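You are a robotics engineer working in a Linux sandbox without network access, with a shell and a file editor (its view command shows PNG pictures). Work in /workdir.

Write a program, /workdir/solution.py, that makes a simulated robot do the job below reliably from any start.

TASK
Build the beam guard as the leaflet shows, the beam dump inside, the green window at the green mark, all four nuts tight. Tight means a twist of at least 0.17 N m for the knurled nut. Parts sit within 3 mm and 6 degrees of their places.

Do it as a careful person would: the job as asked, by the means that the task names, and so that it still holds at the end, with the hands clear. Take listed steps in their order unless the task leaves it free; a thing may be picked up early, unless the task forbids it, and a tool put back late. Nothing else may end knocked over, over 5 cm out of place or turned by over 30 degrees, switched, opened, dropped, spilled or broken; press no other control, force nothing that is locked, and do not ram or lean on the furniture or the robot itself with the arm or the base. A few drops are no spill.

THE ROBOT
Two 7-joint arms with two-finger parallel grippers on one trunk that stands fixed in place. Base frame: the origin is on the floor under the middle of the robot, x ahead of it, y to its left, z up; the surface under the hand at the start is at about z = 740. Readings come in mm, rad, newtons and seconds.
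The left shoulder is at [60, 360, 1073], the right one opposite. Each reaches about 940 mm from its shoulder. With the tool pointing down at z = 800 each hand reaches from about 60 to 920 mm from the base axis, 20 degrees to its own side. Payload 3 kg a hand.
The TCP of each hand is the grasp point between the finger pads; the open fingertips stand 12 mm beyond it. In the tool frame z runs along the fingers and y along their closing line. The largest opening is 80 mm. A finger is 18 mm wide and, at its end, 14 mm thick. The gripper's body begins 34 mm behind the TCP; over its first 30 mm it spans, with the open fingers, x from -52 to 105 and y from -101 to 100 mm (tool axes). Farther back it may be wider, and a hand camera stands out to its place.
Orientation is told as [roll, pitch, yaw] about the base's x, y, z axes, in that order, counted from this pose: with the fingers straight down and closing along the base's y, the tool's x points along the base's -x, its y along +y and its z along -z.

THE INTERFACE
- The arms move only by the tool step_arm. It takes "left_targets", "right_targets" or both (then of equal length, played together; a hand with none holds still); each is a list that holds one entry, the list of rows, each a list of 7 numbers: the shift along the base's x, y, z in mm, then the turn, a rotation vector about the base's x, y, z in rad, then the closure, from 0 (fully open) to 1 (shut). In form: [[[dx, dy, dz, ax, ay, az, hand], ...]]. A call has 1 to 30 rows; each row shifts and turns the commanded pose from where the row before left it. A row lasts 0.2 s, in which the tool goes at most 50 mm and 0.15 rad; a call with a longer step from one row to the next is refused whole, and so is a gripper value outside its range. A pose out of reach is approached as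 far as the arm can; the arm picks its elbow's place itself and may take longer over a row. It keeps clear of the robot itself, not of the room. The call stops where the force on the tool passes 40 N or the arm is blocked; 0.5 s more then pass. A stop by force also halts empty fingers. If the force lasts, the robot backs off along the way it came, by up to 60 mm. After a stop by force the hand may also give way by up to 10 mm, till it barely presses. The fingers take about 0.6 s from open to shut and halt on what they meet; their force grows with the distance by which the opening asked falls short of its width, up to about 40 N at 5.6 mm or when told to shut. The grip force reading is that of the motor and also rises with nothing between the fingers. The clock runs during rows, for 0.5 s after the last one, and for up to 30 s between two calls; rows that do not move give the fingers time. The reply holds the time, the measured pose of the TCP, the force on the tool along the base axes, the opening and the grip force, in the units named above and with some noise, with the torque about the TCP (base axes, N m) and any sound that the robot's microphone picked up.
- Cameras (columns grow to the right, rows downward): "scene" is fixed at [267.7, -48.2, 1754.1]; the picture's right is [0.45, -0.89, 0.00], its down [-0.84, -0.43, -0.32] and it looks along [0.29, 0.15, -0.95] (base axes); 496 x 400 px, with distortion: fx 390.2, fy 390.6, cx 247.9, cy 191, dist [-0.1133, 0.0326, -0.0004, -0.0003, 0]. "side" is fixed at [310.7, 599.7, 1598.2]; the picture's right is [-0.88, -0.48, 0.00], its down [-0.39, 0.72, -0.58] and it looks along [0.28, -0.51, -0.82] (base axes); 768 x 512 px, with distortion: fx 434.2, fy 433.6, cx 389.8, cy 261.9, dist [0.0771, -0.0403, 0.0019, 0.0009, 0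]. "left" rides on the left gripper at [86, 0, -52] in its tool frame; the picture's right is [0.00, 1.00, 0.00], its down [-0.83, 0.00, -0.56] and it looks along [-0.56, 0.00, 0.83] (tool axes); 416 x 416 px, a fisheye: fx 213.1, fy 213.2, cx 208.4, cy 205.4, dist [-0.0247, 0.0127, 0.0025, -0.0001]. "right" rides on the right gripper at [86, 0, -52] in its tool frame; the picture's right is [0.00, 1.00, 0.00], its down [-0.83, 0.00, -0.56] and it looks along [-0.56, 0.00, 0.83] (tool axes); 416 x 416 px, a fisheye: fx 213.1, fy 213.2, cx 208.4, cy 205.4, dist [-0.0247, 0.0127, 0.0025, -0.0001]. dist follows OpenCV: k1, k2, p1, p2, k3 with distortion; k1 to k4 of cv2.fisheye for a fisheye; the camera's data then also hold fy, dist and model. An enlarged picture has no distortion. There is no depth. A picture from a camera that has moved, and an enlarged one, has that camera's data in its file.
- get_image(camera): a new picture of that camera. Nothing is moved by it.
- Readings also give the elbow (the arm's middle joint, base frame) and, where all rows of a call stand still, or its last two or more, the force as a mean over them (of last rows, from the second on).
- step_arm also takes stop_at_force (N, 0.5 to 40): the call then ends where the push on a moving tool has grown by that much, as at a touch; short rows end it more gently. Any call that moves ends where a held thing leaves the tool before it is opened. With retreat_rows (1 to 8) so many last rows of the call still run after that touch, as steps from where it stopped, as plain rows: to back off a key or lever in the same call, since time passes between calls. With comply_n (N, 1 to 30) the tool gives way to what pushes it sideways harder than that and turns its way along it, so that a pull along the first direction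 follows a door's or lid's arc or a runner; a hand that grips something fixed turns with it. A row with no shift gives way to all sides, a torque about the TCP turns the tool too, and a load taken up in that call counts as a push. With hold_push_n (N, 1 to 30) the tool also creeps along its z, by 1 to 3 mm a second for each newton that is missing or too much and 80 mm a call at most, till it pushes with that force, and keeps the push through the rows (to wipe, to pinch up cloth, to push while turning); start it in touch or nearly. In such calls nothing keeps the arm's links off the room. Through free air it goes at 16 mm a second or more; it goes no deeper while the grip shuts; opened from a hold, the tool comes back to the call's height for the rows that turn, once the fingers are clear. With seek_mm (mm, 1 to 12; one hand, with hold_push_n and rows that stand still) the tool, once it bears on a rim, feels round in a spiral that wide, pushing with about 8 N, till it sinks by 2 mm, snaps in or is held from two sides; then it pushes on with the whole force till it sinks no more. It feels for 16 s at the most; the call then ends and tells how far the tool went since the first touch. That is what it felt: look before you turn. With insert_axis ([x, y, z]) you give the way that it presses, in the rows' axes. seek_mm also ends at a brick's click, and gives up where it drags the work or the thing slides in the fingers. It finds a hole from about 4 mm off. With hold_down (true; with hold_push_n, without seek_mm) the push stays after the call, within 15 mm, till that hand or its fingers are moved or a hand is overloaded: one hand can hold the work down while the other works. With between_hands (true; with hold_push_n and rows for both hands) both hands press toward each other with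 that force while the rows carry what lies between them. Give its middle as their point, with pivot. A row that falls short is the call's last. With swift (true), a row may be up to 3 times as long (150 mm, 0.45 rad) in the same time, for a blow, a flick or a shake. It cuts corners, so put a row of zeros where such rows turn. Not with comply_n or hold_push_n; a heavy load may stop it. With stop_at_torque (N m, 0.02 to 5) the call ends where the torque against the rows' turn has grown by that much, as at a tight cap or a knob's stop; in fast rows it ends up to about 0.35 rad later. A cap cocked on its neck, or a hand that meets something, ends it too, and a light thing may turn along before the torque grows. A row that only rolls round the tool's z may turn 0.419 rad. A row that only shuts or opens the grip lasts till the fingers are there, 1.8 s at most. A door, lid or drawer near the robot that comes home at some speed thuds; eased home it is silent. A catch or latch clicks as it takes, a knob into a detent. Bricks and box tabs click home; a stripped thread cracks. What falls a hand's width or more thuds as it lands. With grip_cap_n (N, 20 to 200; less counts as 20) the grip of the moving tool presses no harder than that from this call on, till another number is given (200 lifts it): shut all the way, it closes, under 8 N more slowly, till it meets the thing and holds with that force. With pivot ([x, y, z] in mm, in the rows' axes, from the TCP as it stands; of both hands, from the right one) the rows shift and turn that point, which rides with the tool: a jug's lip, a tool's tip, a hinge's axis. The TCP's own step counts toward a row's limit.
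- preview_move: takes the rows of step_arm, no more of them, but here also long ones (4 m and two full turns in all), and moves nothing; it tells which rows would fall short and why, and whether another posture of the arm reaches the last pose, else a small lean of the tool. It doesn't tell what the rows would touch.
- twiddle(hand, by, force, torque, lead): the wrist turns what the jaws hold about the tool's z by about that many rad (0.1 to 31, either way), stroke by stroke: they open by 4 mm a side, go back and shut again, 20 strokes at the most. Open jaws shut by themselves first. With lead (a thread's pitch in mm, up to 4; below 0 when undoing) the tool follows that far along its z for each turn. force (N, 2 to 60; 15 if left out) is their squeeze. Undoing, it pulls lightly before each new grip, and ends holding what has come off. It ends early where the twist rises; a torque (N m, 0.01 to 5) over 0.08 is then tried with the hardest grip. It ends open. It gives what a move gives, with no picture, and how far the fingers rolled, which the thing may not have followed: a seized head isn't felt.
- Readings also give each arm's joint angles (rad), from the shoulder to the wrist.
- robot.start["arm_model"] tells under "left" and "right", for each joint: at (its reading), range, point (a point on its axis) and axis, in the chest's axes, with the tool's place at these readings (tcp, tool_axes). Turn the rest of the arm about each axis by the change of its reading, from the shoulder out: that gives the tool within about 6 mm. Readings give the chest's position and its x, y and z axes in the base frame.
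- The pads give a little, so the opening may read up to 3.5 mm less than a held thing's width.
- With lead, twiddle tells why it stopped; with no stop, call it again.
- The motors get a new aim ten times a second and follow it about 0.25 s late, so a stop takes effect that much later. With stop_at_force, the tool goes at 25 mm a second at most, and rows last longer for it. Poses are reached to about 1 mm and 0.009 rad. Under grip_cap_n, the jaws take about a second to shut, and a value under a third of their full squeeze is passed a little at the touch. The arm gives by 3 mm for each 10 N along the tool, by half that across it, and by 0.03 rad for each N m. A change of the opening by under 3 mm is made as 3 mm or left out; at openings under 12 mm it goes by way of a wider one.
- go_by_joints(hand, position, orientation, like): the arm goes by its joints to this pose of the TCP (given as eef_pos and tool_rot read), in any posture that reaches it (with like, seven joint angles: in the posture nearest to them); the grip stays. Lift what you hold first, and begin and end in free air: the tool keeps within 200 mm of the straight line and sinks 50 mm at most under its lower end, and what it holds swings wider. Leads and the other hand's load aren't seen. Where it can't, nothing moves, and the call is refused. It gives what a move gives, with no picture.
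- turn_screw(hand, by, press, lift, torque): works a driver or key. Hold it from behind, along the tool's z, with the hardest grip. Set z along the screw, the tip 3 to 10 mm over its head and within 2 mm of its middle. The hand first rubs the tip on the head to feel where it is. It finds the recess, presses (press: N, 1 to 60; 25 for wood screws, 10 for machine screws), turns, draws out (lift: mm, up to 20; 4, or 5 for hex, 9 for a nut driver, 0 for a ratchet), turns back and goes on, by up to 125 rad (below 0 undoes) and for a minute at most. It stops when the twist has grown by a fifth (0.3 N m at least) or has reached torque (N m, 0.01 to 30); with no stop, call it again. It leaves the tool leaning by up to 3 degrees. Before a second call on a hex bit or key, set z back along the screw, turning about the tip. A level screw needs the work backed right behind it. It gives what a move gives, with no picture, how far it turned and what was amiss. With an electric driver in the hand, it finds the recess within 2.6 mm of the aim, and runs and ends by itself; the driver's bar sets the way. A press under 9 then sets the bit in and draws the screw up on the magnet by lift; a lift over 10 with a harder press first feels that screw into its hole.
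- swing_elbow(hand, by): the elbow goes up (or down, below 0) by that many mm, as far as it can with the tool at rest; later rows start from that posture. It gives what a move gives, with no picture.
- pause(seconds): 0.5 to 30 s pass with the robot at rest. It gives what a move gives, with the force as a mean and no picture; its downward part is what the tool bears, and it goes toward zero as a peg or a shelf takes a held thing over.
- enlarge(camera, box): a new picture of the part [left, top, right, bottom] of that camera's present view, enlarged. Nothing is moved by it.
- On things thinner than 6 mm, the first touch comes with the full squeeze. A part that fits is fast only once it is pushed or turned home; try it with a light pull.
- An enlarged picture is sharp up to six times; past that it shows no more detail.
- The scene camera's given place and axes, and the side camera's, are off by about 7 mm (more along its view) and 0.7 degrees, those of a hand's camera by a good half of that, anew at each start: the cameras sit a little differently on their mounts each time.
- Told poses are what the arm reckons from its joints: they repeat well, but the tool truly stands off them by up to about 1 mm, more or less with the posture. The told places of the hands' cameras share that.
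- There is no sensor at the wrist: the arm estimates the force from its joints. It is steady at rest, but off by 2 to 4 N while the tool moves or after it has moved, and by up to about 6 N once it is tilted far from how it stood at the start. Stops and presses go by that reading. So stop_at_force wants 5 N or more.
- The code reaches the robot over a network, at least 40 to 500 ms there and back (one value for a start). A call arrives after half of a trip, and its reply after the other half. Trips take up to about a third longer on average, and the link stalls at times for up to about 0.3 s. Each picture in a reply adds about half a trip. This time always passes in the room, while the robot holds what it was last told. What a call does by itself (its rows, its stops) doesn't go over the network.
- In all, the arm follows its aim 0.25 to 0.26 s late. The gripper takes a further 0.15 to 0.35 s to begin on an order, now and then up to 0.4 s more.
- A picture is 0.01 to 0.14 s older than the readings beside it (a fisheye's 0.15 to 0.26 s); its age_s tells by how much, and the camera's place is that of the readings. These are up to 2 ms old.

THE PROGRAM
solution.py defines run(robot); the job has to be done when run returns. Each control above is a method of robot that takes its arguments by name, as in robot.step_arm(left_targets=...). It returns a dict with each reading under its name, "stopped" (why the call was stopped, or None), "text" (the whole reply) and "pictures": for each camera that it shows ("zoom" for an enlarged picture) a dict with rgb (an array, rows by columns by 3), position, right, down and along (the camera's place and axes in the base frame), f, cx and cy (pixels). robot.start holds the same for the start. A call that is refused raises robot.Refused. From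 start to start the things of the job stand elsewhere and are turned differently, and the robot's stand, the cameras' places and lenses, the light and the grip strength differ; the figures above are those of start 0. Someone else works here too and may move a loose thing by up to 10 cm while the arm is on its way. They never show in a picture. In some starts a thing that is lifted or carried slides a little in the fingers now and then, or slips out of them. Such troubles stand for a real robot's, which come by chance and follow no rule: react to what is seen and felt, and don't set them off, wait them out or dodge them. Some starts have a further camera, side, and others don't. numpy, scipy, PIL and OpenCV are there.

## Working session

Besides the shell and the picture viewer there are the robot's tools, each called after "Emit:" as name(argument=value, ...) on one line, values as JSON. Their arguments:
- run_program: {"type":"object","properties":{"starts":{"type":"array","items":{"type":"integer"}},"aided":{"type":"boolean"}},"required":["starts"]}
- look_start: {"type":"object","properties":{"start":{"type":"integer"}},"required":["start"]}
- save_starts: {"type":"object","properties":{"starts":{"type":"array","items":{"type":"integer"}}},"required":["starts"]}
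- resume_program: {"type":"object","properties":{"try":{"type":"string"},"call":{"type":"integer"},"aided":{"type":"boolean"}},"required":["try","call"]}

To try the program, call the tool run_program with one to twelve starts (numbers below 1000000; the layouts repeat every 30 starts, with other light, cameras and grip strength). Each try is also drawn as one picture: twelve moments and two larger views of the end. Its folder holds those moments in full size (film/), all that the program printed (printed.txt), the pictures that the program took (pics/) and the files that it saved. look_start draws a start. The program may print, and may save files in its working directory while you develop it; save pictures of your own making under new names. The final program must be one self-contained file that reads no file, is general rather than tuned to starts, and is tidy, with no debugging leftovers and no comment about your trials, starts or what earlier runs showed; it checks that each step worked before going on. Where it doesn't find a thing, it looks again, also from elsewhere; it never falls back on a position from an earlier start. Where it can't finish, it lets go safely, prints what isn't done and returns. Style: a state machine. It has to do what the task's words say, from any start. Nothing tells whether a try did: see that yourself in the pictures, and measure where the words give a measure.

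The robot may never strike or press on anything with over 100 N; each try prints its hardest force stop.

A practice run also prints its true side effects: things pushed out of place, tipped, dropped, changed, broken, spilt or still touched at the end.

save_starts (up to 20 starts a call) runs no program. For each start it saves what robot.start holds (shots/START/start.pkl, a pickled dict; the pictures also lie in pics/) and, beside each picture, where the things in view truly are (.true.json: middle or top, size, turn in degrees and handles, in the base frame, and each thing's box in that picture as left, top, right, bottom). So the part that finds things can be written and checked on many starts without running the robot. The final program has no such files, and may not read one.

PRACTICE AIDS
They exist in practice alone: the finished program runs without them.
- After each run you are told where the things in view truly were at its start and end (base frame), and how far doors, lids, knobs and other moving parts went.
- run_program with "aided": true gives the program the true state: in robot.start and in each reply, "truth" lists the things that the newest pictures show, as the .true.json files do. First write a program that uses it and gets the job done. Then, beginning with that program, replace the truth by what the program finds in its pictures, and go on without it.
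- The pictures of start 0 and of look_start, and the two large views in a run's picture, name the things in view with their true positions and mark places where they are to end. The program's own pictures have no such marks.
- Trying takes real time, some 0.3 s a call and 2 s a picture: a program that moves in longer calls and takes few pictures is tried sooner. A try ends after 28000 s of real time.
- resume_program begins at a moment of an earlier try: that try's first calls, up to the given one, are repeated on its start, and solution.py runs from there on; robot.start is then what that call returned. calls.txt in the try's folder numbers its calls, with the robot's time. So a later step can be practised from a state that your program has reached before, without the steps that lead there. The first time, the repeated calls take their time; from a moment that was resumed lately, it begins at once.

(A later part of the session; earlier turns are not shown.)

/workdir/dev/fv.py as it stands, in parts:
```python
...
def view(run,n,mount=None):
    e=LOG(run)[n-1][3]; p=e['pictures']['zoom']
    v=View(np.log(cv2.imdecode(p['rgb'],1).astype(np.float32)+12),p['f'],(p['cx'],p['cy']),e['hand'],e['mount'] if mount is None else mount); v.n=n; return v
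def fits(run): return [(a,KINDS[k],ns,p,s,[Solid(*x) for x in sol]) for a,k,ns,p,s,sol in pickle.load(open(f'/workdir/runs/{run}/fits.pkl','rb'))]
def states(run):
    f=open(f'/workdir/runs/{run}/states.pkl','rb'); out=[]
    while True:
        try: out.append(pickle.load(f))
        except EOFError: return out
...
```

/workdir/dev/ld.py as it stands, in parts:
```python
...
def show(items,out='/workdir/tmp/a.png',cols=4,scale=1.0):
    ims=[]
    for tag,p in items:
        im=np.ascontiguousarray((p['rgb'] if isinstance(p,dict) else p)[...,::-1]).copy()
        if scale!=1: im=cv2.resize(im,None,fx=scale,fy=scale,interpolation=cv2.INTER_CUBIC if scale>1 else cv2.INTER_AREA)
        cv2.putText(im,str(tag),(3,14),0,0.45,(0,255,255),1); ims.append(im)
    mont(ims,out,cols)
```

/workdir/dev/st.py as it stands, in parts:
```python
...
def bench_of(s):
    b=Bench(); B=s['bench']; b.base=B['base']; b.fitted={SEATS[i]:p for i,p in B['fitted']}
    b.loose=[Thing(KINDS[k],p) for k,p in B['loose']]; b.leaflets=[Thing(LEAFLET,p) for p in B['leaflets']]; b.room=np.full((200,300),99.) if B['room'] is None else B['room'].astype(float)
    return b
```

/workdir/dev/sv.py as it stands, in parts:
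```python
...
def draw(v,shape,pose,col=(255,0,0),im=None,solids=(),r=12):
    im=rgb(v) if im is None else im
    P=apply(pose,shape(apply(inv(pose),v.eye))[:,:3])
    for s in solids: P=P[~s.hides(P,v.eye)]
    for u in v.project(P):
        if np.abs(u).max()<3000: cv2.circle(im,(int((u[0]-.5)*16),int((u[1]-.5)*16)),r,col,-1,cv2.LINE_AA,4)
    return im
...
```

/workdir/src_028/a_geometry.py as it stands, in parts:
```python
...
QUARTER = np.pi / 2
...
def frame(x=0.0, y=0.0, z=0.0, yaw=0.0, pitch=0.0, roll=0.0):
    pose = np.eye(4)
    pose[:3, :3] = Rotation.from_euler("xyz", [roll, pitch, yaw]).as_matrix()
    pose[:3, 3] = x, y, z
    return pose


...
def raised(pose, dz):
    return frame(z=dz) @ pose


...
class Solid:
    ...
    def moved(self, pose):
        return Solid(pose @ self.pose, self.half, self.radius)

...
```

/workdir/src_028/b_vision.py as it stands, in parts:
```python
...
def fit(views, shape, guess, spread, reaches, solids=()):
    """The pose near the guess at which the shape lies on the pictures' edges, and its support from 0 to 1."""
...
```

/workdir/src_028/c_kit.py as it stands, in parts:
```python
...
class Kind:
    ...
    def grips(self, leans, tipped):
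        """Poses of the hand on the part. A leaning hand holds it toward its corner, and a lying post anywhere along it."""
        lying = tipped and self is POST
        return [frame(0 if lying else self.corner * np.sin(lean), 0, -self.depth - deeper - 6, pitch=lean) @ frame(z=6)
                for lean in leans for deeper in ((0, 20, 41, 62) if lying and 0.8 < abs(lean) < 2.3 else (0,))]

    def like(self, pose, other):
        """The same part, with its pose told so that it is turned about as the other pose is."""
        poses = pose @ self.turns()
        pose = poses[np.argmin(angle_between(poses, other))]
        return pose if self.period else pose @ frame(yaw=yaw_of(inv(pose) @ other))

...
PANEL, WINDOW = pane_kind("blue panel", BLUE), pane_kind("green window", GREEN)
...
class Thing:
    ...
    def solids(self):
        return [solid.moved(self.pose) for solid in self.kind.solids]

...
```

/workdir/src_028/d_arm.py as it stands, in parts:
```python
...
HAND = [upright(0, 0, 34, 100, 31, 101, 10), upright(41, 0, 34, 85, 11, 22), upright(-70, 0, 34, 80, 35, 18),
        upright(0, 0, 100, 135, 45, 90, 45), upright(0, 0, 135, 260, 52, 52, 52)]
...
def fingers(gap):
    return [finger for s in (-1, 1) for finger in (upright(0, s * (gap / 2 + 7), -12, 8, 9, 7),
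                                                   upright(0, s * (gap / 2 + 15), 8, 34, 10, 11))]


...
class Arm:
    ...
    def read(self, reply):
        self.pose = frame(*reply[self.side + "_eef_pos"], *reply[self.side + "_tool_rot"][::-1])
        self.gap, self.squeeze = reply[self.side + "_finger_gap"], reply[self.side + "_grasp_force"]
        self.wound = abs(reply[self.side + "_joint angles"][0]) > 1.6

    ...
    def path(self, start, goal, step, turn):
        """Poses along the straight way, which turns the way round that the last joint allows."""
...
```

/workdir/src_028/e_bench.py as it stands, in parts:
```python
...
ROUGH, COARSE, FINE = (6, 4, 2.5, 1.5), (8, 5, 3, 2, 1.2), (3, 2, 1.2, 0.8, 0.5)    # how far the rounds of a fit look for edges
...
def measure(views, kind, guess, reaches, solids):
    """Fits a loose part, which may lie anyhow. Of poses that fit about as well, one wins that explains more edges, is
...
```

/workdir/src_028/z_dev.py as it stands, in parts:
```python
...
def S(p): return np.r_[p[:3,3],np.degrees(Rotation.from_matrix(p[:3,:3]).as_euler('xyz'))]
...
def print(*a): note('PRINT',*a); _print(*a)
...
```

View /workdir/runs/028_start166/film/11_1635s.png

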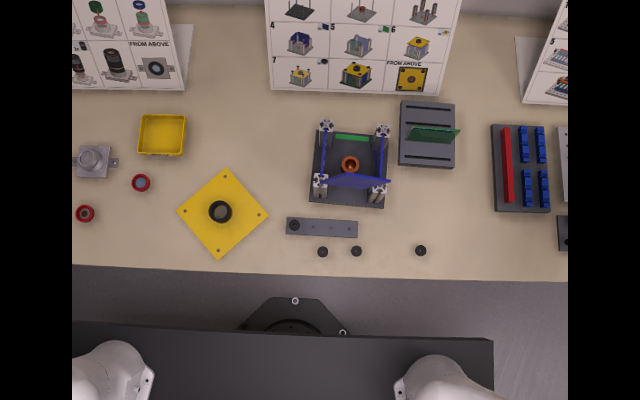

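View /workdir/tmp/a.png

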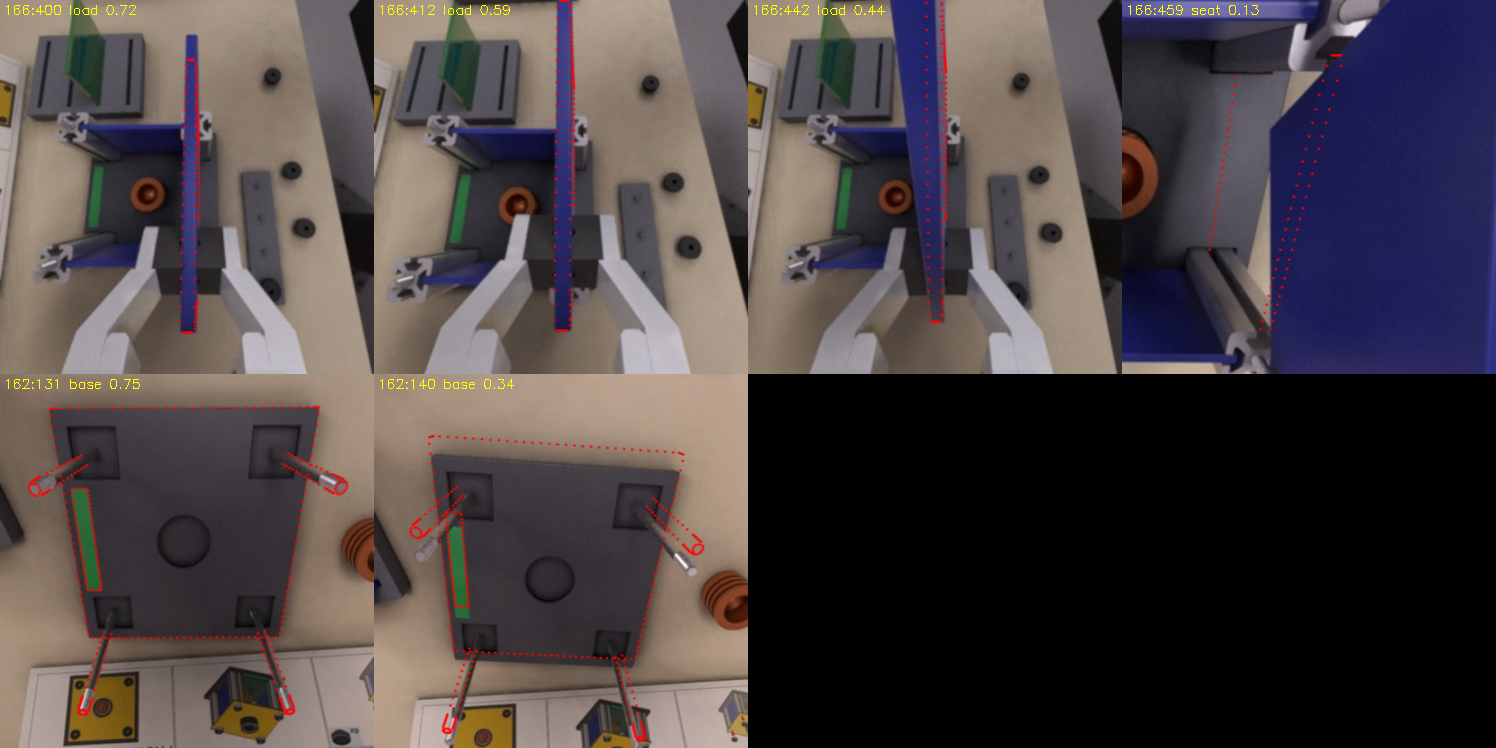

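```bash
cd /workdir/dev && sed -n 1,94p ../src/b_vision.py; python3 - <<'E'
from st import *
import glob,os
for d in sorted(glob.glob('/workdir/runs/02*_*')):
    r=os.path.basename(d)
    if '== PULL' in open(d+'/notes.txt').read():
        L=LOG(r); rows=[(k,e) for t,n,k,e in L if t=='pull' and k.get('stop_at_force')]
        for k,e in rows:
            s='left' if 'left_targets' in k else 'right'
            print(r,s,e[s+'_eef_pos'],e[s+'_tool_rot'],e[s+'_ft_force'])
E
grep -h "load anel\|load ndow" ../runs/02*/notes.txt | awk '{print $NF, $(NF-1), $(NF-2)}' | awk '{a=$2<0?-$2:$2; if (a>3) print}' | wc -l;  grep -H "load anel\|load ndow" ../runs/02*/notes.txt | sed 's/[][]/ /g' | awk '{a=$(NF-1)<0?-$(NF-1):$(NF-1); if (a>3) print}' | cut -c9-120
```

```text
# ---------------------------------------------------------------- edge models
# An edge model has one row for each point: place, direction, and the tone of colour that grows to its left.

ANY = np.zeros(3)
LIGHT = np.ones(3) / 3
DARK = -LIGHT
RED = np.array([1.0, -0.5, -0.5])
GREEN = np.array([-0.5, 1.0, -0.5])
BLUE = np.array([-0.5, -0.5, 1.0])
YELLOW = -BLUE


def line(a, b, tone, pitch=3.0):
    a, b = np.array(a, float), np.array(b, float)
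    n = max(1, round(norm(b - a) / pitch))
    along = (np.arange(n)[:, None] + 0.5) / n
    return np.hstack([a + along * (b - a), np.tile(np.r_[unit(b - a), tone], (n, 1))])


def polygon(xy, z, tone, pitch=3.0):
    return np.vstack([line([*xy[i - 1], z], [*xy[i], z], tone, pitch) for i in range(len(xy))])


def rectangle(x, y, hx, hy):
    return [(x - hx, y - hy), (x + hx, y - hy), (x + hx, y + hy), (x - hx, y + hy)]


def circle(x, y, z, r, tone, n=36):
    a = (np.arange(n) + 0.5) * 2 * np.pi / n
    c, s = np.cos(a), np.sin(a)
    return np.column_stack([x + r * c, y + r * s, z + 0 * a, -s, c, 0 * a, np.tile(tone, (n, 1))])


def flanks(x, y, low, high, r, eye, tone, pitch=3.0):
    d = eye[:2] - (x, y)
    toward, aside = np.arctan2(d[1], d[0]), np.arccos(r / max(norm(d), r))
    right, left = ((x + r * np.cos(toward + s * aside), y + r * np.sin(toward + s * aside)) for s in (1, -1))
    return np.vstack([line([*right, low], [*right, high], tone, pitch), line([*left, high], [*left, low], tone, pitch)])


def block(half, top, eye, tone, pitch, creases=False):
    """The outline of a box as the eye sees it, and on request the edges within that outline."""
    half, middle = np.array(half, float), np.array([0, 0, top - half[2]])
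    faces = [sign * axis for axis in np.eye(3) for sign in (1, -1)]
    shown = [(eye - middle) @ face > half @ np.abs(face) for face in faces]
    edges = [np.empty((0, 9))]
    for (i, face), (j, other) in product(enumerate(faces), repeat=2):
        if shown[i] and face @ other == 0 and (not shown[j] or (creases and i < j)):
            at, along = middle + (face + other) * half, np.cross(face, other) * (half - 0.7)
            spacing = min(pitch, norm(along) / (5 if creases else 2))
            edges.append(line(at - along, at + along, ANY if shown[j] else tone, spacing))
    return np.vstack(edges)


def drum(r, low, high, eye, tone, n=48):
    """The outline of a cylinder as the eye sees it."""
    edges = [flanks(0, 0, low + 1, high - 1, r, eye, tone, 2)] if norm(eye[:2]) > r + 0.3 * abs(eye[2]) else []
    for z, up in ((high, 1), (low, -1)):
        rim = circle(0, 0, z, r, tone, n)
        wall = ((eye - rim[:, :3])[:, :2] * rim[:, :2]).sum(1) > 0
        cap = (eye[2] - z) * up > 0
        rim[:, 3:6] *= up if cap else -up
        edges.append(rim[wall != cap])
    return np.vstack(edges)


def moved(pose, edges):
    return np.hstack([apply(pose, edges[:, :3]), edges[:, 3:6] @ pose[:3, :3].T, edges[:, 6:]])


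# ---------------------------------------------------------------- pictures

MOUNT = frame(-86.4, 0, 52.0, QUARTER) @ frame(roll=np.pi - np.arcsin(0.5627))


class View:
    """An undistorted picture, in the logarithm of its colours, from a hand's camera."""

    def __init__(self, log, f, centre, hand, mount):
        self.log, self.f, self.centre, self.hand = log, f, np.array(centre), hand
        self.pose = hand @ mount
        self.screen = []     # the solids of the hand that were in the way

    @property
    def eye(self):
        return self.pose[:3, 3]

    def project(self, points):
        q = (points - self.eye) @ self.pose[:3, :3]
        return q[..., :2] / np.maximum(q[..., 2:], 1e-3) * self.f + self.centre

    def shows(self, points):
        at = self.project(points)
        return np.minimum(at, self.log.shape[1::-1] - at).min(-1) > 3
020_start42 right [729.3, -42.3, 762.5] [0.002, 0.002, -0.051] [-1.0, 1.0, -0.5]
020_start42 right [678.7, -43.0, 765.4] [0.005, -0.007, -0.052] [8.6, -0.3, 1.5]
026_start132 right [729.8, -40.2, 761.9] [0.004, 0.001, -0.051] [-1.3, 0.9, 2.2]
026_start132 right [679.7, -40.9, 764.6] [0.003, -0.005, -0.05] [8.2, 1.8, 3.7]
028_start162 right [729.3, -40.9, 763.7] [-0.002, -0.002, -0.041] [0.1, -1.9, -0.1]
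028_start162 right [676.9, -40.9, 767.1] [-0.014, 0.021, -0.038] [8.2, -0.6, 4.9]
6
022_start71/notes.txt:355 636    load anel 0.89  -21.39   0.09  -2.24   0.08 -25.73  -0.19 
022_start76/notes.txt:335 554    load anel 0.93  -29.16   0.08 -21.11   0.21 -48.59  -0.17 
025_start110/notes.txt:492 1064    load anel 0.66  22.79 -0.1  -1.34  0.06 25.58  0.09 
026_start136/notes.txt:321 511    load anel 0.89  -28.43   0.16 -22.39   0.32 -48.99  -0.07 
028_start166/notes.txt:400 729    load anel 0.72  -22.46  -0.29 -25.88  -0.3  -55.97   0.32 
028_start166/notes.txt:412 745    load anel 0.59  -31.03  -0.06 -20.43  -0.13 -48.82   0.35 
028_start166/notes.txt:442 785    load anel 0.44  -25.    -0.12 -25.71   0.33 -48.82  -0.2  
```

```bash
cd /workdir/dev && cat > t55.py <<'E'
from st import *
import sys
run=sys.argv[1]
for n in map(int,sys.argv[2:]):
    v=view(run,n); v.screen=[s.moved(v.hand) for s in [HAND[0],*fingers(4)]]
    G=PANEL.grips((-0.85,),False)[0]; hold=inv(G)
    if n==int(sys.argv[2]): print('nominal',S(hold).round(1))
    hold=frame(-29.2,0,-21.5,0,-0.85)
    out=[]
    for slid in range(0,28,4):
        for swing in np.arange(-0.5,0.51,0.1):
            start=raised(v.hand@frame(pitch=swing)@hold,-slid)
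            p,s=fit([v],PANEL.shape,start,(4,.5,4,.005,.05,.01),(5,*FINE))
            out.append((s,slid,swing,S(inv(v.hand)@p)))
    out.sort(key=lambda o:-o[0])
    for o in out[:5]: print(n,round(o[0],2),o[1],round(o[2],1),o[3].round(1))
    ims=[(f'{n} {o[0]:.2f}',draw(v,PANEL.shape,v.hand@frame(*o[3][:3],*np.radians(o[3][3:])[::-1]),solids=v.screen)) for o in out[:1]]
    globals().setdefault('A',[]).extend(ims)
show(A,cols=len(A),scale=1.3)
E
python3 t55.py 028_start166 400 412 442; python3 - <<'E'
from st import *
L=LOG('028_start166')
for i in list(range(393,412))+[436,450]:
    t,n,k,e=L[i]
    if n!='enlarge': print(i+1,n,e.get('right_eef_pos'),e.get('right_tool_rot'),e.get('right_ft_force'),e.get('right_finger_gap'),e.get('right_grasp_force'))
E
```

```text
nominal [ 29.3   0.  -21.2   0.   48.7   0. ]
400 0.81 0 -0.0 [-29.5   0.1 -21.3  -0.3 -48.7  -0. ]
400 0.79 4 -0.0 [-29.2   0.1 -21.2  -0.3 -48.3  -0. ]
400 0.77 0 -0.1 [-26.5  -0.  -24.2  -0.4 -54.5   0.1]
400 0.76 0 0.3 [-33.6   0.1 -11.4  -0.3 -32.   -0. ]
400 0.75 8 0.2 [-24.7   0.  -18.1  -0.2 -38.6  -0.2]
412 0.74 0 0.2 [-30.2   0.2 -16.   -0.3 -38.8  -0. ]
412 0.74 4 0.2 [-27.5   0.1 -16.9  -0.2 -38.9  -0.1]
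412 0.74 8 0.3 [-25.4   0.  -14.7  -0.2 -33.9  -0.3]
412 0.7 0 0.1 [-29.9   0.1 -18.4  -0.3 -43.5   0.1]
412 0.69 8 0.4 [-27.9  -0.   -9.8  -0.2 -27.5  -0.2]
442 0.43 0 0.5 [-37.   -0.1  -4.9  -0.  -19.7  -0.1]
442 0.41 4 0.5 [-33.2  -0.1  -6.7  -0.  -20.3  -0.1]
442 0.4 0 0.4 [-35.8   0.   -9.5   0.  -25.5  -0.1]
442 0.37 4 0.4 [-32.6   0.1 -11.1   0.  -26.   -0.1]
442 0.37 0 0.3 [-34.9   0.  -13.5   0.1 -31.1  -0.2]
394 step_arm [703.3, -380.5, 840.6] [-0.005, 0.852, -1.611] [3.4, -1.5, -0.4] 17.6 0.0
395 step_arm [703.3, -380.5, 840.8] [-0.005, 0.852, -1.611] [3.4, -1.6, -0.2] 4.7 24.8
396 step_arm [703.2, -380.2, 870.9] [-0.005, 0.85, -1.611] [0.3, 0.1, -2.6] 4.7 25.4
397 step_arm [703.2, -380.4, 992.3] [-0.007, 0.85, -1.611] [2.0, -1.2, -2.1] 4.7 24.9
398 step_arm [489.5, -115.8, 992.2] [-0.009, 0.852, 1.496] [-5.1, -1.6, -0.6] 4.7 24.4
401 step_arm [489.0, -117.9, 990.6] [-0.002, 0.977, 1.508] [-4.6, -1.4, -0.6] 4.7 25.5
402 step_arm [489.0, -118.0, 984.8] [0.0, 0.977, 1.509] [-3.2, -1.5, -1.2] 4.7 24.5
403 step_arm [488.7, -118.0, 957.9] [0.0, 0.977, 1.509] [-3.0, -0.6, -1.5] 4.7 24.4
404 step_arm [488.9, -117.8, 961.3] [0.0, 0.977, 1.509] [-3.1, 0.4, -1.4] 4.7 25.2
405 step_arm [489.0, -118.3, 954.2] [0.0, 0.979, 1.511] [-3.3, -1.3, -2.8] 4.7 24.8
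406 step_arm [488.9, -118.2, 957.1] [0.0, 0.979, 1.513] [-2.6, -2.3, -1.1] 4.7 25.0
407 step_arm [488.4, -118.2, 953.0] [-0.004, 0.979, 1.513] [-2.8, -1.4, -0.2] 4.7 25.2
408 step_arm [488.7, -118.7, 989.9] [-0.004, 0.977, 1.513] [-3.5, -1.5, -0.5] 4.7 25.4
409 step_arm [488.5, -117.7, 997.1] [-0.003, 0.979, 1.513] [-3.5, 0.3, 0.2] 4.7 24.9
410 step_arm [488.5, -117.8, 996.7] [-0.003, 0.979, 1.513] [-3.6, -0.2, 1.2] 4.9 25.0
437 step_arm [488.5, -114.4, 902.8] [-0.014, 0.862, 1.505] [-4.4, 0.3, 0.0] 4.7 25.0
451 step_arm [487.6, -113.4, 875.8] [-0.007, 0.855, 1.519] [-2.7, 4.2, 1.8] 4.9 24.8
```

View /workdir/tmp/a.png

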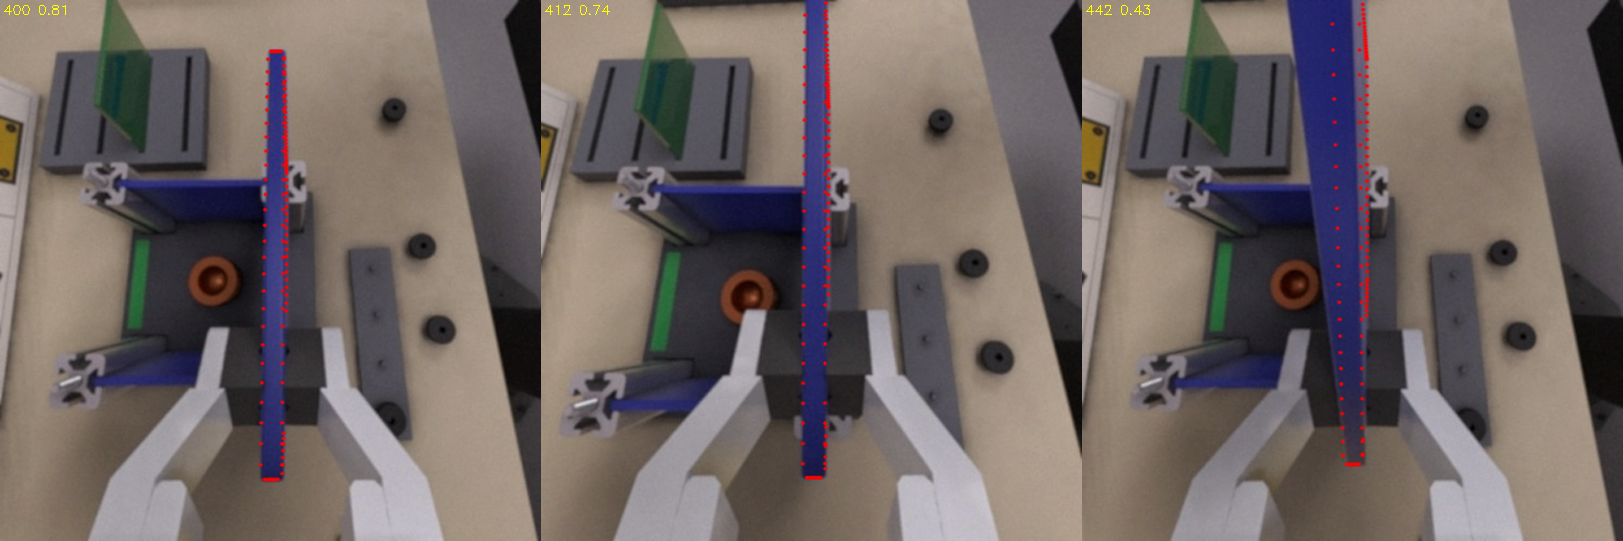

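```bash
cd /workdir/dev && cat > t56.py <<'E'
from st import *
run='028_start166'
F=fits(run); f=[f for f in F if f[0]=='sight_loose' and 392 in f[2]][0]; print(f[2],S(f[3]).round(2),f[4])
e=LOG(run)[393][3]; hand=frame(*e['right_eef_pos'],*e['right_tool_rot'][::-1])
origin=PANEL.like(f[3],frame(yaw=-QUARTER)); hold=inv(hand)@origin; print('hold',S(hold).round(2))
v=view(run,400); v.screen=[s.moved(v.hand) for s in [HAND[0],*fingers(4.7)]]
for slid in (0,4,8):
    p,s=fit([v],PANEL.shape,raised(v.hand@hold,-slid),(0.02,.5,6,.004,.001,.01),FINE); print(slid,round(s,2),S(inv(v.hand)@p).round(2))
for slid,swing in product((0,8),(-.3,-.12,0,.12,.3)):
    p,s=fit([v],PANEL.shape,raised(v.hand@frame(pitch=swing)@hold,-slid),(4,.5,6,.005,.1,.01),(5,*FINE)); print(slid,swing,round(s,2),S(inv(v.hand)@p).round(2))
E
python3 t56.py
```

```text
[388, 392] [ 704.42 -344.89  848.96    1.35   -0.23   87.79] 0.7976586997680282
hold [-29.75  -0.2  -21.31  -1.02 -48.59  -0.19]
0 0.82 [-29.35   0.36 -21.65  -0.78 -48.59  -0.32]
4 0.82 [-29.35   0.37 -21.64  -0.78 -48.59  -0.32]
8 0.66 [-26.75   0.25 -23.91  -0.76 -48.59  -0.3 ]
0 -0.3 0.73 [-22.17   0.26 -27.96  -0.86 -66.47  -0.12]
0 -0.12 0.81 [-29.31   0.29 -23.17  -0.77 -54.02  -0.15]
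0 0 0.84 [-29.61   0.36 -21.35  -0.73 -48.97  -0.3 ]
0 0.12 0.68 [-32.02   0.37 -17.61  -0.66 -42.16  -0.38]
0 0.3 0.73 [-34.85   0.4  -11.    -0.64 -31.95  -0.38]
8 -0.3 0.7 [-14.95   0.16 -30.33  -0.78 -66.71  -0.21]
8 -0.12 0.69 [-21.46   0.24 -26.59  -0.75 -57.21  -0.25]
8 0 0.83 [-29.08   0.36 -21.16  -0.72 -48.01  -0.34]
8 0.12 0.85 [-27.3    0.34 -20.24  -0.68 -44.51  -0.43]
8 0.3 0.64 [-30.51   0.3  -13.05  -0.6  -32.99  -0.47]
```

```bash
cd /workdir/dev && ls ../runs/028_start166/pics | wc -l; ls ../runs/028_start166/pics | sed -n '1,4p;300,304p'; grep -n "^39[0-9]\|^40[01]" ../runs/028_start166/calls.txt | cut -c1-100; grep "^392\|^400\|^388" ../runs/028_start166/notes.txt; cat rp.py
```

```text
772
000_left.json
000_left.png
000_right.json
000_right.png
512_zoom.png
513_zoom.json
513_zoom.png
515_zoom.json
515_zoom.png
390:390 712.7 s step_arm
391:391 714.0 s step_arm
392:392 714.2 s enlarge
393:393 716.3 s step_arm
394:394 718.8 s step_arm
395:395 720.4 s step_arm
396:396 721.9 s step_arm
397:397 723.4 s step_arm
398:398 729.2 s step_arm
399:399 729.5 s enlarge
400:400 730.0 s enlarge
401:401 731.6 s step_arm
388 708    loose anel 0.74 [ 704.29 -344.25  849.36   -0.43   87.51] d [-0.08 -0.23  1.25 -0.78]
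392 714    loose anel 0.80 [ 704.42 -344.89  848.96   -0.23   87.79] d [-0.67 -0.15 -0.35  0.23]
400 729    load anel 0.72 [-22.46  -0.29 -25.88  -0.3  -55.97   0.32]
# replays a run's replies through the present sources
from fv import *
exec(open('/workdir/src/g_job.py').read())
class End(BaseException): pass
class Replay:
    class Refused(Exception): pass
    def __init__(s,run,first=0):
        n=int(run.split('start')[1]); s.start=pickle.load(open(f'/workdir/shots/{n%30}/start.pkl','rb')); s.log=LOG(run); s.n=first
    def __getattr__(s,name):
        def call(**k):
            if s.n>=len(s.log) or s.log[s.n][1]!=name: raise End()
            e=s.log[s.n][3]; s.n+=1
            return {**e,'pictures':{c:{**p,'rgb':cv2.imdecode(p['rgb'],1)} for c,p in e['pictures'].items()}}
        return call
if __name__=='__main__':
  for run in sys.argv[1:]:
    j=Job(Replay(run)); t=time.time()
    try:
        j.survey(); T=truth(int(run.split('start')[1])%30); t1=time.time()
        out=[]
        for th in j.bench.loose:
            c=apply(th.pose,[0,0,-(th.kind.top-TABLE)/2 if th.kind not in(PANEL,WINDOW) else -52])
            d=min(np.abs(np.array(x.get('centre',x.get('top')))-c).max() for x in T if x['name']==NAMES[th.kind])
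            if d>2.5 or tilt_of(th.pose)>.1: out.append(f'{th.kind.name}{S(th.pose)[[0,1,2,4]].round()} {d:.1f}')
        s=j.plan(); print(run,len(j.bench.loose),out,s.name,j.errand and j.errand.thing.kind.name,f'{t1-t:.0f}s {time.time()-t1:.0f}s',flush=True)
    except End: print(run,'end',j.robot.n)
```

```bash
cd /workdir/dev && cat > t56.py <<'E'
from st import *
run='028_start166'
def raw(run,n):
    v=view(run,n); v.log=np.log(cv2.imread(f'/workdir/runs/{run}/pics/{n:03d}_zoom.png')[...,::-1].astype(np.float32)+12); return v
s=[s for s in states(run) if s['n']==383 and s['state']=='pick'][-1]; b=bench_of(s); th=[t for t in b.loose if t.kind is PANEL][0]
L=LOG(run); ns=[i for i in range(384,394) if L[i-1][1]=='enlarge']; print(ns)
def scr(v,gap): v.screen=[s.moved(v.hand) for s in [HAND[0],*fingers(gap)]]; return v
V=[scr(raw(run,n),18) for n in ns]; print(np.abs(V[0].log-view(run,ns[0]).log).mean())
p,t=measure(V[:2],PANEL,th.pose,COARSE,b.solids([th])); print(S(p).round(2),t)
p,t=measure(V[1:],PANEL,p,FINE,b.solids([th])); print(S(p).round(2),t)
e=LOG(run)[393][3]; hand=frame(*e['right_eef_pos'],*e['right_tool_rot'][::-1])
origin=PANEL.like(p,frame(yaw=-QUARTER)); hold=inv(hand)@origin; print('hold',S(hold).round(2))
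v=scr(raw(run,400),4.7)
for slid in (0,4,8):
    p,s=fit([v],PANEL.shape,raised(v.hand@hold,-slid),(0.02,.5,6,.004,.001,.01),FINE); print(slid,round(s,2),S(inv(v.hand)@p).round(2))
for slid,swing in product((0,8),(-.3,-.12,0,.12,.3)):
    p,s=fit([v],PANEL.shape,raised(v.hand@frame(pitch=swing)@hold,-slid),(4,.5,6,.005,.1,.01),(5,*FINE)); print(slid,swing,round(s,2),S(inv(v.hand)@p).round(2))
E
python3 t56.py
```

```text
[386, 388, 392]
0.6670256
[ 707.76 -343.9   847.84    0.     -0.     91.34] 0.1442220808654467
[ 704.52 -340.79  856.29    0.      0.     88.53] 0.22234022324830424
hold [-37.97  -0.28 -19.56  -0.52 -48.81   0.94]
0 0.17 [-36.48   0.36 -20.87   0.03 -48.82   0.33]
4 0.51 [-31.47   0.78 -25.26   0.62 -48.81  -0.36]
8 0.51 [-31.41   0.77 -25.32   0.62 -48.81  -0.37]
0 -0.3 0.2 [-30.29  -0.26 -30.4   -1.5  -63.27   1.83]
0 -0.12 0.48 [-34.75   0.73 -25.34   0.68 -54.05  -0.32]
0 0 0.36 [-38.68   0.58 -15.12   0.59 -50.03  -0.13]
0 0.12 0.46 [-39.61   0.68 -12.3    0.58 -44.23  -0.18]
0 0.3 0.6 [-43.18   0.5   -4.17   0.42 -31.73   0.35]
8 -0.3 0.16 [-24.19  -0.26 -34.62  -1.43 -65.18   1.77]
8 -0.12 0.38 [-28.57   0.71 -29.9    0.71 -54.8   -0.34]
8 0 0.49 [-30.62   0.77 -27.07   0.62 -47.91  -0.26]
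8 0.12 0.3 [-34.06   0.51 -22.19   0.49 -39.48  -0.  ]
8 0.3 0.28 [-36.55   0.19 -13.13   0.16 -30.04   0.67]
```

```bash
cd /workdir/dev && cat >> st.py <<'E'
def raw(run,n):
    """the view with its uncompressed picture"""
    import os
    v=view(run,n); c=[]
    for k in range(max(n-30,0),n+30):
        f=f'/workdir/runs/{run}/pics/{k:03d}_zoom.png'
        if os.path.exists(f) and (im:=cv2.imread(f)).shape==v.log.shape:
            l=np.log(im[...,::-1].astype(np.float32)+12); c.append((np.abs(l-v.log).mean(),k,l))
    d,k,v.log=min(c,key=lambda x:x[0]); assert d<.08,(d,k); return v
E
sed -i '/^def raw/,+1d' t56.py; python3 t56.py
```

```text
[386, 388, 392]Traceback (most recent call last):
  File "/workdir/dev/t56.py", line 6, in <module>
    V=[scr(raw(run,n),18) for n in ns]; print(np.abs(V[0].log-view(run,ns[0]).log).mean())
           ~~~^^^^^^^
  File "/workdir/dev/st.py", line 42, in raw
    d,k,v.log=min(c,key=lambda x:x[0]); assert d<.08,(d,k); return v
                                               ^^^^^
AssertionError: (np.float32(0.38216048), 407)
```

```bash
cd /workdir/dev && ls ../runs/028_start166/pics | grep png | sed 's/_.*//' | tr '\n' ' ' | cut -c1-1500; cat ../runs/028_start166/pics/513_zoom.json | head -c 600
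```

```text
000 000 000 000 002 003 004 005 008 009 010 011 013 014 015 016 019 020 021 022 027 030 032 035 037 043 045 048 050 053 060 062 070 080 093 094 095 096 098 099 100 101 104 105 106 107 109 110 111 112 119 121 128 137 138 150 151 154 157 159 163 171 172 173 185 186 188 192 194 198 207 208 209 221 222 224 227 229 234 243 244 246 259 260 262 266 269 271 278 288 289 290 301 302 304 309 312 314 318 326 327 340 341 343 346 348 354 369 370 371 372 374 375 376 377 379 380 381 382 385 386 387 388 392 394 400 407 408 420 421 423 426 428 432 440 441 452 453 483 484 499 500 502 505 506 507 508 510 511 512 513 515 516 517 518 520 521 522 523 530 531 532 533 535 536 537 538 540 541 542 543 545 546 547 548 554 555 556 557 559 560 561 562 564 565 566 567 569 570 571 572 579 580 581 582 584 585 586 587 589 590 591 592 594 595 596 597 603 604 605 606 608 609 610 611 613 614 615 616 618 619 620 621 628 629 630 631 633 634 635 636 638 639 640 641 643 644 645 646 652 653 654 655 657 658 659 660 662 663 664 665 667 668 669 670 676 677 678 679 682 683 684 685 687 688 689 690 692 693 694 695 699 702 704 708 709 710 711 713 714 715 716 718 719 720 721 723 724 725 726 732 733 734 735 737 738 739 740 743 744 745 746 748 749 750 751 756 757 758 759 761 762 763 764 766 767 768 769 771 772 773 774 781 782 783 784 786 787 788 789 791 792 793 794 796 797 798 799 804 805 806 807 809 810 811 812 814 815 816 817 820 821 822 823 829 830 831 832 834 835 836 837 839 840 841 842 844 845 846 847 852 853 854 855 858 
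{"position": [332.9, -234.2, 1091.8], "right": [-0.4682, 0.8836, 0.0056], "down": [0.7317, 0.3842, 0.5631], "along": [0.4955, 0.2678, -0.8263], "f": 415.9, "cx": 19.5, "cy": 251.4, "age_s": 0.162}
```

```bash
cd /workdir/dev && sed -i 's/for k in range(max(n-30,0),n+30):/for k in range(max(n-30,0),n+90):/' st.py && python3 t56.py
```

```text
[386, 388, 392]
0.012958194
[ 704.3  -344.21  849.31    0.      0.     87.56] 0.6820588546922838
[ 704.45 -344.71  849.05   -0.     -0.     87.84] 0.7371878886284928
hold [-29.94  -0.18 -21.38   0.27 -48.82  -0.11]
0 0.5 [-29.53   0.   -21.74   0.09 -48.82   0.03]
4 0.5 [-29.52   0.   -21.76   0.09 -48.82   0.02]
8 0.39 [-24.13  -0.13 -26.47   0.16 -48.82  -0.06]
0 -0.3 0.69 [-23.69  -0.32 -26.7   -0.49 -61.3    0.48]
0 -0.12 0.68 [-26.53  -0.11 -24.55  -0.17 -55.92   0.15]
0 0 0.61 [-30.11   0.02 -21.4   -0.03 -49.71   0.01]
0 0.12 0.56 [-30.97   0.01 -18.25  -0.1  -42.92   0.07]
0 0.3 0.71 [-33.83   0.02 -12.06  -0.15 -33.23   0.07]
8 -0.3 0.56 [-17.6   -0.37 -33.1   -0.52 -61.93   0.51]
8 -0.12 0.72 [-22.46  -0.29 -25.88  -0.3  -55.97   0.32]
8 0 0.59 [-29.45   0.   -21.18  -0.01 -48.56  -0.01]
8 0.12 0.65 [-27.56  -0.04 -20.25   0.   -44.9   -0.06]
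8 0.3 0.68 [-28.9   -0.04 -14.82  -0.07 -35.19  -0.05]
```

```bash
cd /workdir && grep -H "panel stops\|window stops" runs/0*/notes.txt | cut -c6-110; grep -h "stops" runs/02[5-8]*/notes.txt | awk '{k=$5; v=$(NF-4); if($5=="blue"||$5=="green"||$5=="beam")k=$6; c[k" "v]++} END{for(i in c) print i":"c[i]}' | sort | tr '\n' ' '; grep -c "load anel\|load ndow" runs/02[0-8]*/notes.txt | awk -F: '{s+=$2} END{print "\npane loads",s}'; grep -h "load anel\|load ndow" runs/02[0-8]*/notes.txt | awk '{print $5}' | sort -n | awk '{a[NR]=$1} END{print a[1],a[2],a[3],a[5],a[10],a[int(NR/10)],a[int(NR/2)]}'
```

```text
014_start0/notes.txt:304 445 PRINT the blue panel stops 108 mm over its place
014_start0/notes.txt:313 453 PRINT the blue panel stops 118 mm over its place
014_start0/notes.txt:322 460 PRINT the blue panel stops 116 mm over its place
014_start0/notes.txt:464 656 PRINT the blue panel stops 113 mm over its place
014_start0/notes.txt:475 666 PRINT the blue panel stops 113 mm over its place
014_start0/notes.txt:484 674 PRINT the blue panel stops 114 mm over its place
014_start0/notes.txt:494 683 PRINT the blue panel stops 114 mm over its place
014_start0/notes.txt:503 690 PRINT the blue panel stops 113 mm over its place
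014_start0/notes.txt:512 698 PRINT the blue panel stops 112 mm over its place
014_start0/notes.txt:522 708 PRINT the blue panel stops 96 mm over its place
014_start0/notes.txt:532 717 PRINT the blue panel stops 112 mm over its place
014_start0/notes.txt:541 726 PRINT the blue panel stops 95 mm over its place
014_start0/notes.txt:550 734 PRINT the blue panel stops 112 mm over its place
017_start4/notes.txt:333 557 PRINT The green window stops 100 mm over its place.
017_start4/notes.txt:345 570 PRINT The green window stops 108 mm over its place.
017_start4/notes.txt:357 584 PRINT The green window stops 103 mm over its place.
017_start4/notes.txt:369 598 PRINT The green window stops 103 mm over its place.
017_start4/notes.txt:379 610 PRINT The green window stops 93 mm over its place.
017_start4/notes.txt:389 622 PRINT The green window stops 95 mm over its place.
017_start4/notes.txt:399 634 PRINT The green window stops 91 mm over its place.
017_start4/notes.txt:411 649 PRINT The green window stops 92 mm over its place.
017_start4/notes.txt:423 664 PRINT The green window stops 91 mm over its place.
017_start4/notes.txt:433 676 PRINT The green window stops 91 mm over its place.
017_start4/notes.txt:495 776 PRINT The green window stops 100 mm over its place.
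017_start4/notes.txt:507 790 PRINT The green window stops 100 mm over its place.
017_start4/notes.txt:519 804 PRINT The green window stops 109 mm over its place.
017_start4/notes.txt:529 815 PRINT The green window stops 107 mm over its place.
017_start4/notes.txt:540 827 PRINT The green window stops 109 mm over its place.
017_start4/notes.txt:552 840 PRINT The green window stops 111 mm over its place.
017_start4/notes.txt:562 851 PRINT The green window stops 110 mm over its place.
017_start4/notes.txt:573 863 PRINT The green window stops 110 mm over its place.
017_start4/notes.txt:583 873 PRINT The green window stops 111 mm over its place.
017_start4/notes.txt:593 884 PRINT The green window stops 104 mm over its place.
017_start4/notes.txt:604 901 PRINT The green window stops 9 mm over its place.
019_start17/notes.txt:410 679 PRINT The green window stops 99 mm over its place.
019_start17/notes.txt:422 692 PRINT The green window stops 106 mm over its place.
019_start17/notes.txt:434 705 PRINT The green window stops 97 mm over its place.
019_start17/notes.txt:444 717 PRINT The green window stops 91 mm over its place.
028_start166/notes.txt:407 741 PRINT The blue panel stops 78 mm over its place.
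028_start166/notes.txt:437 780 PRINT The blue panel stops 33 mm over its place.
dump 4:1 nut 10:1 nut 11:1 nut 12:1 nut 7:8 nut 8:19 nut 9:17 panel 33:1 panel 78:1 post 129:1 post 12:1 post 130:8 post 131:8 post 132:1 post 58:1 post 79:1 post 83:1 post 96:1 post 98:1 
pane loads 326
0.38 0.39 0.40 0.42 0.43 0.52 0.86
```

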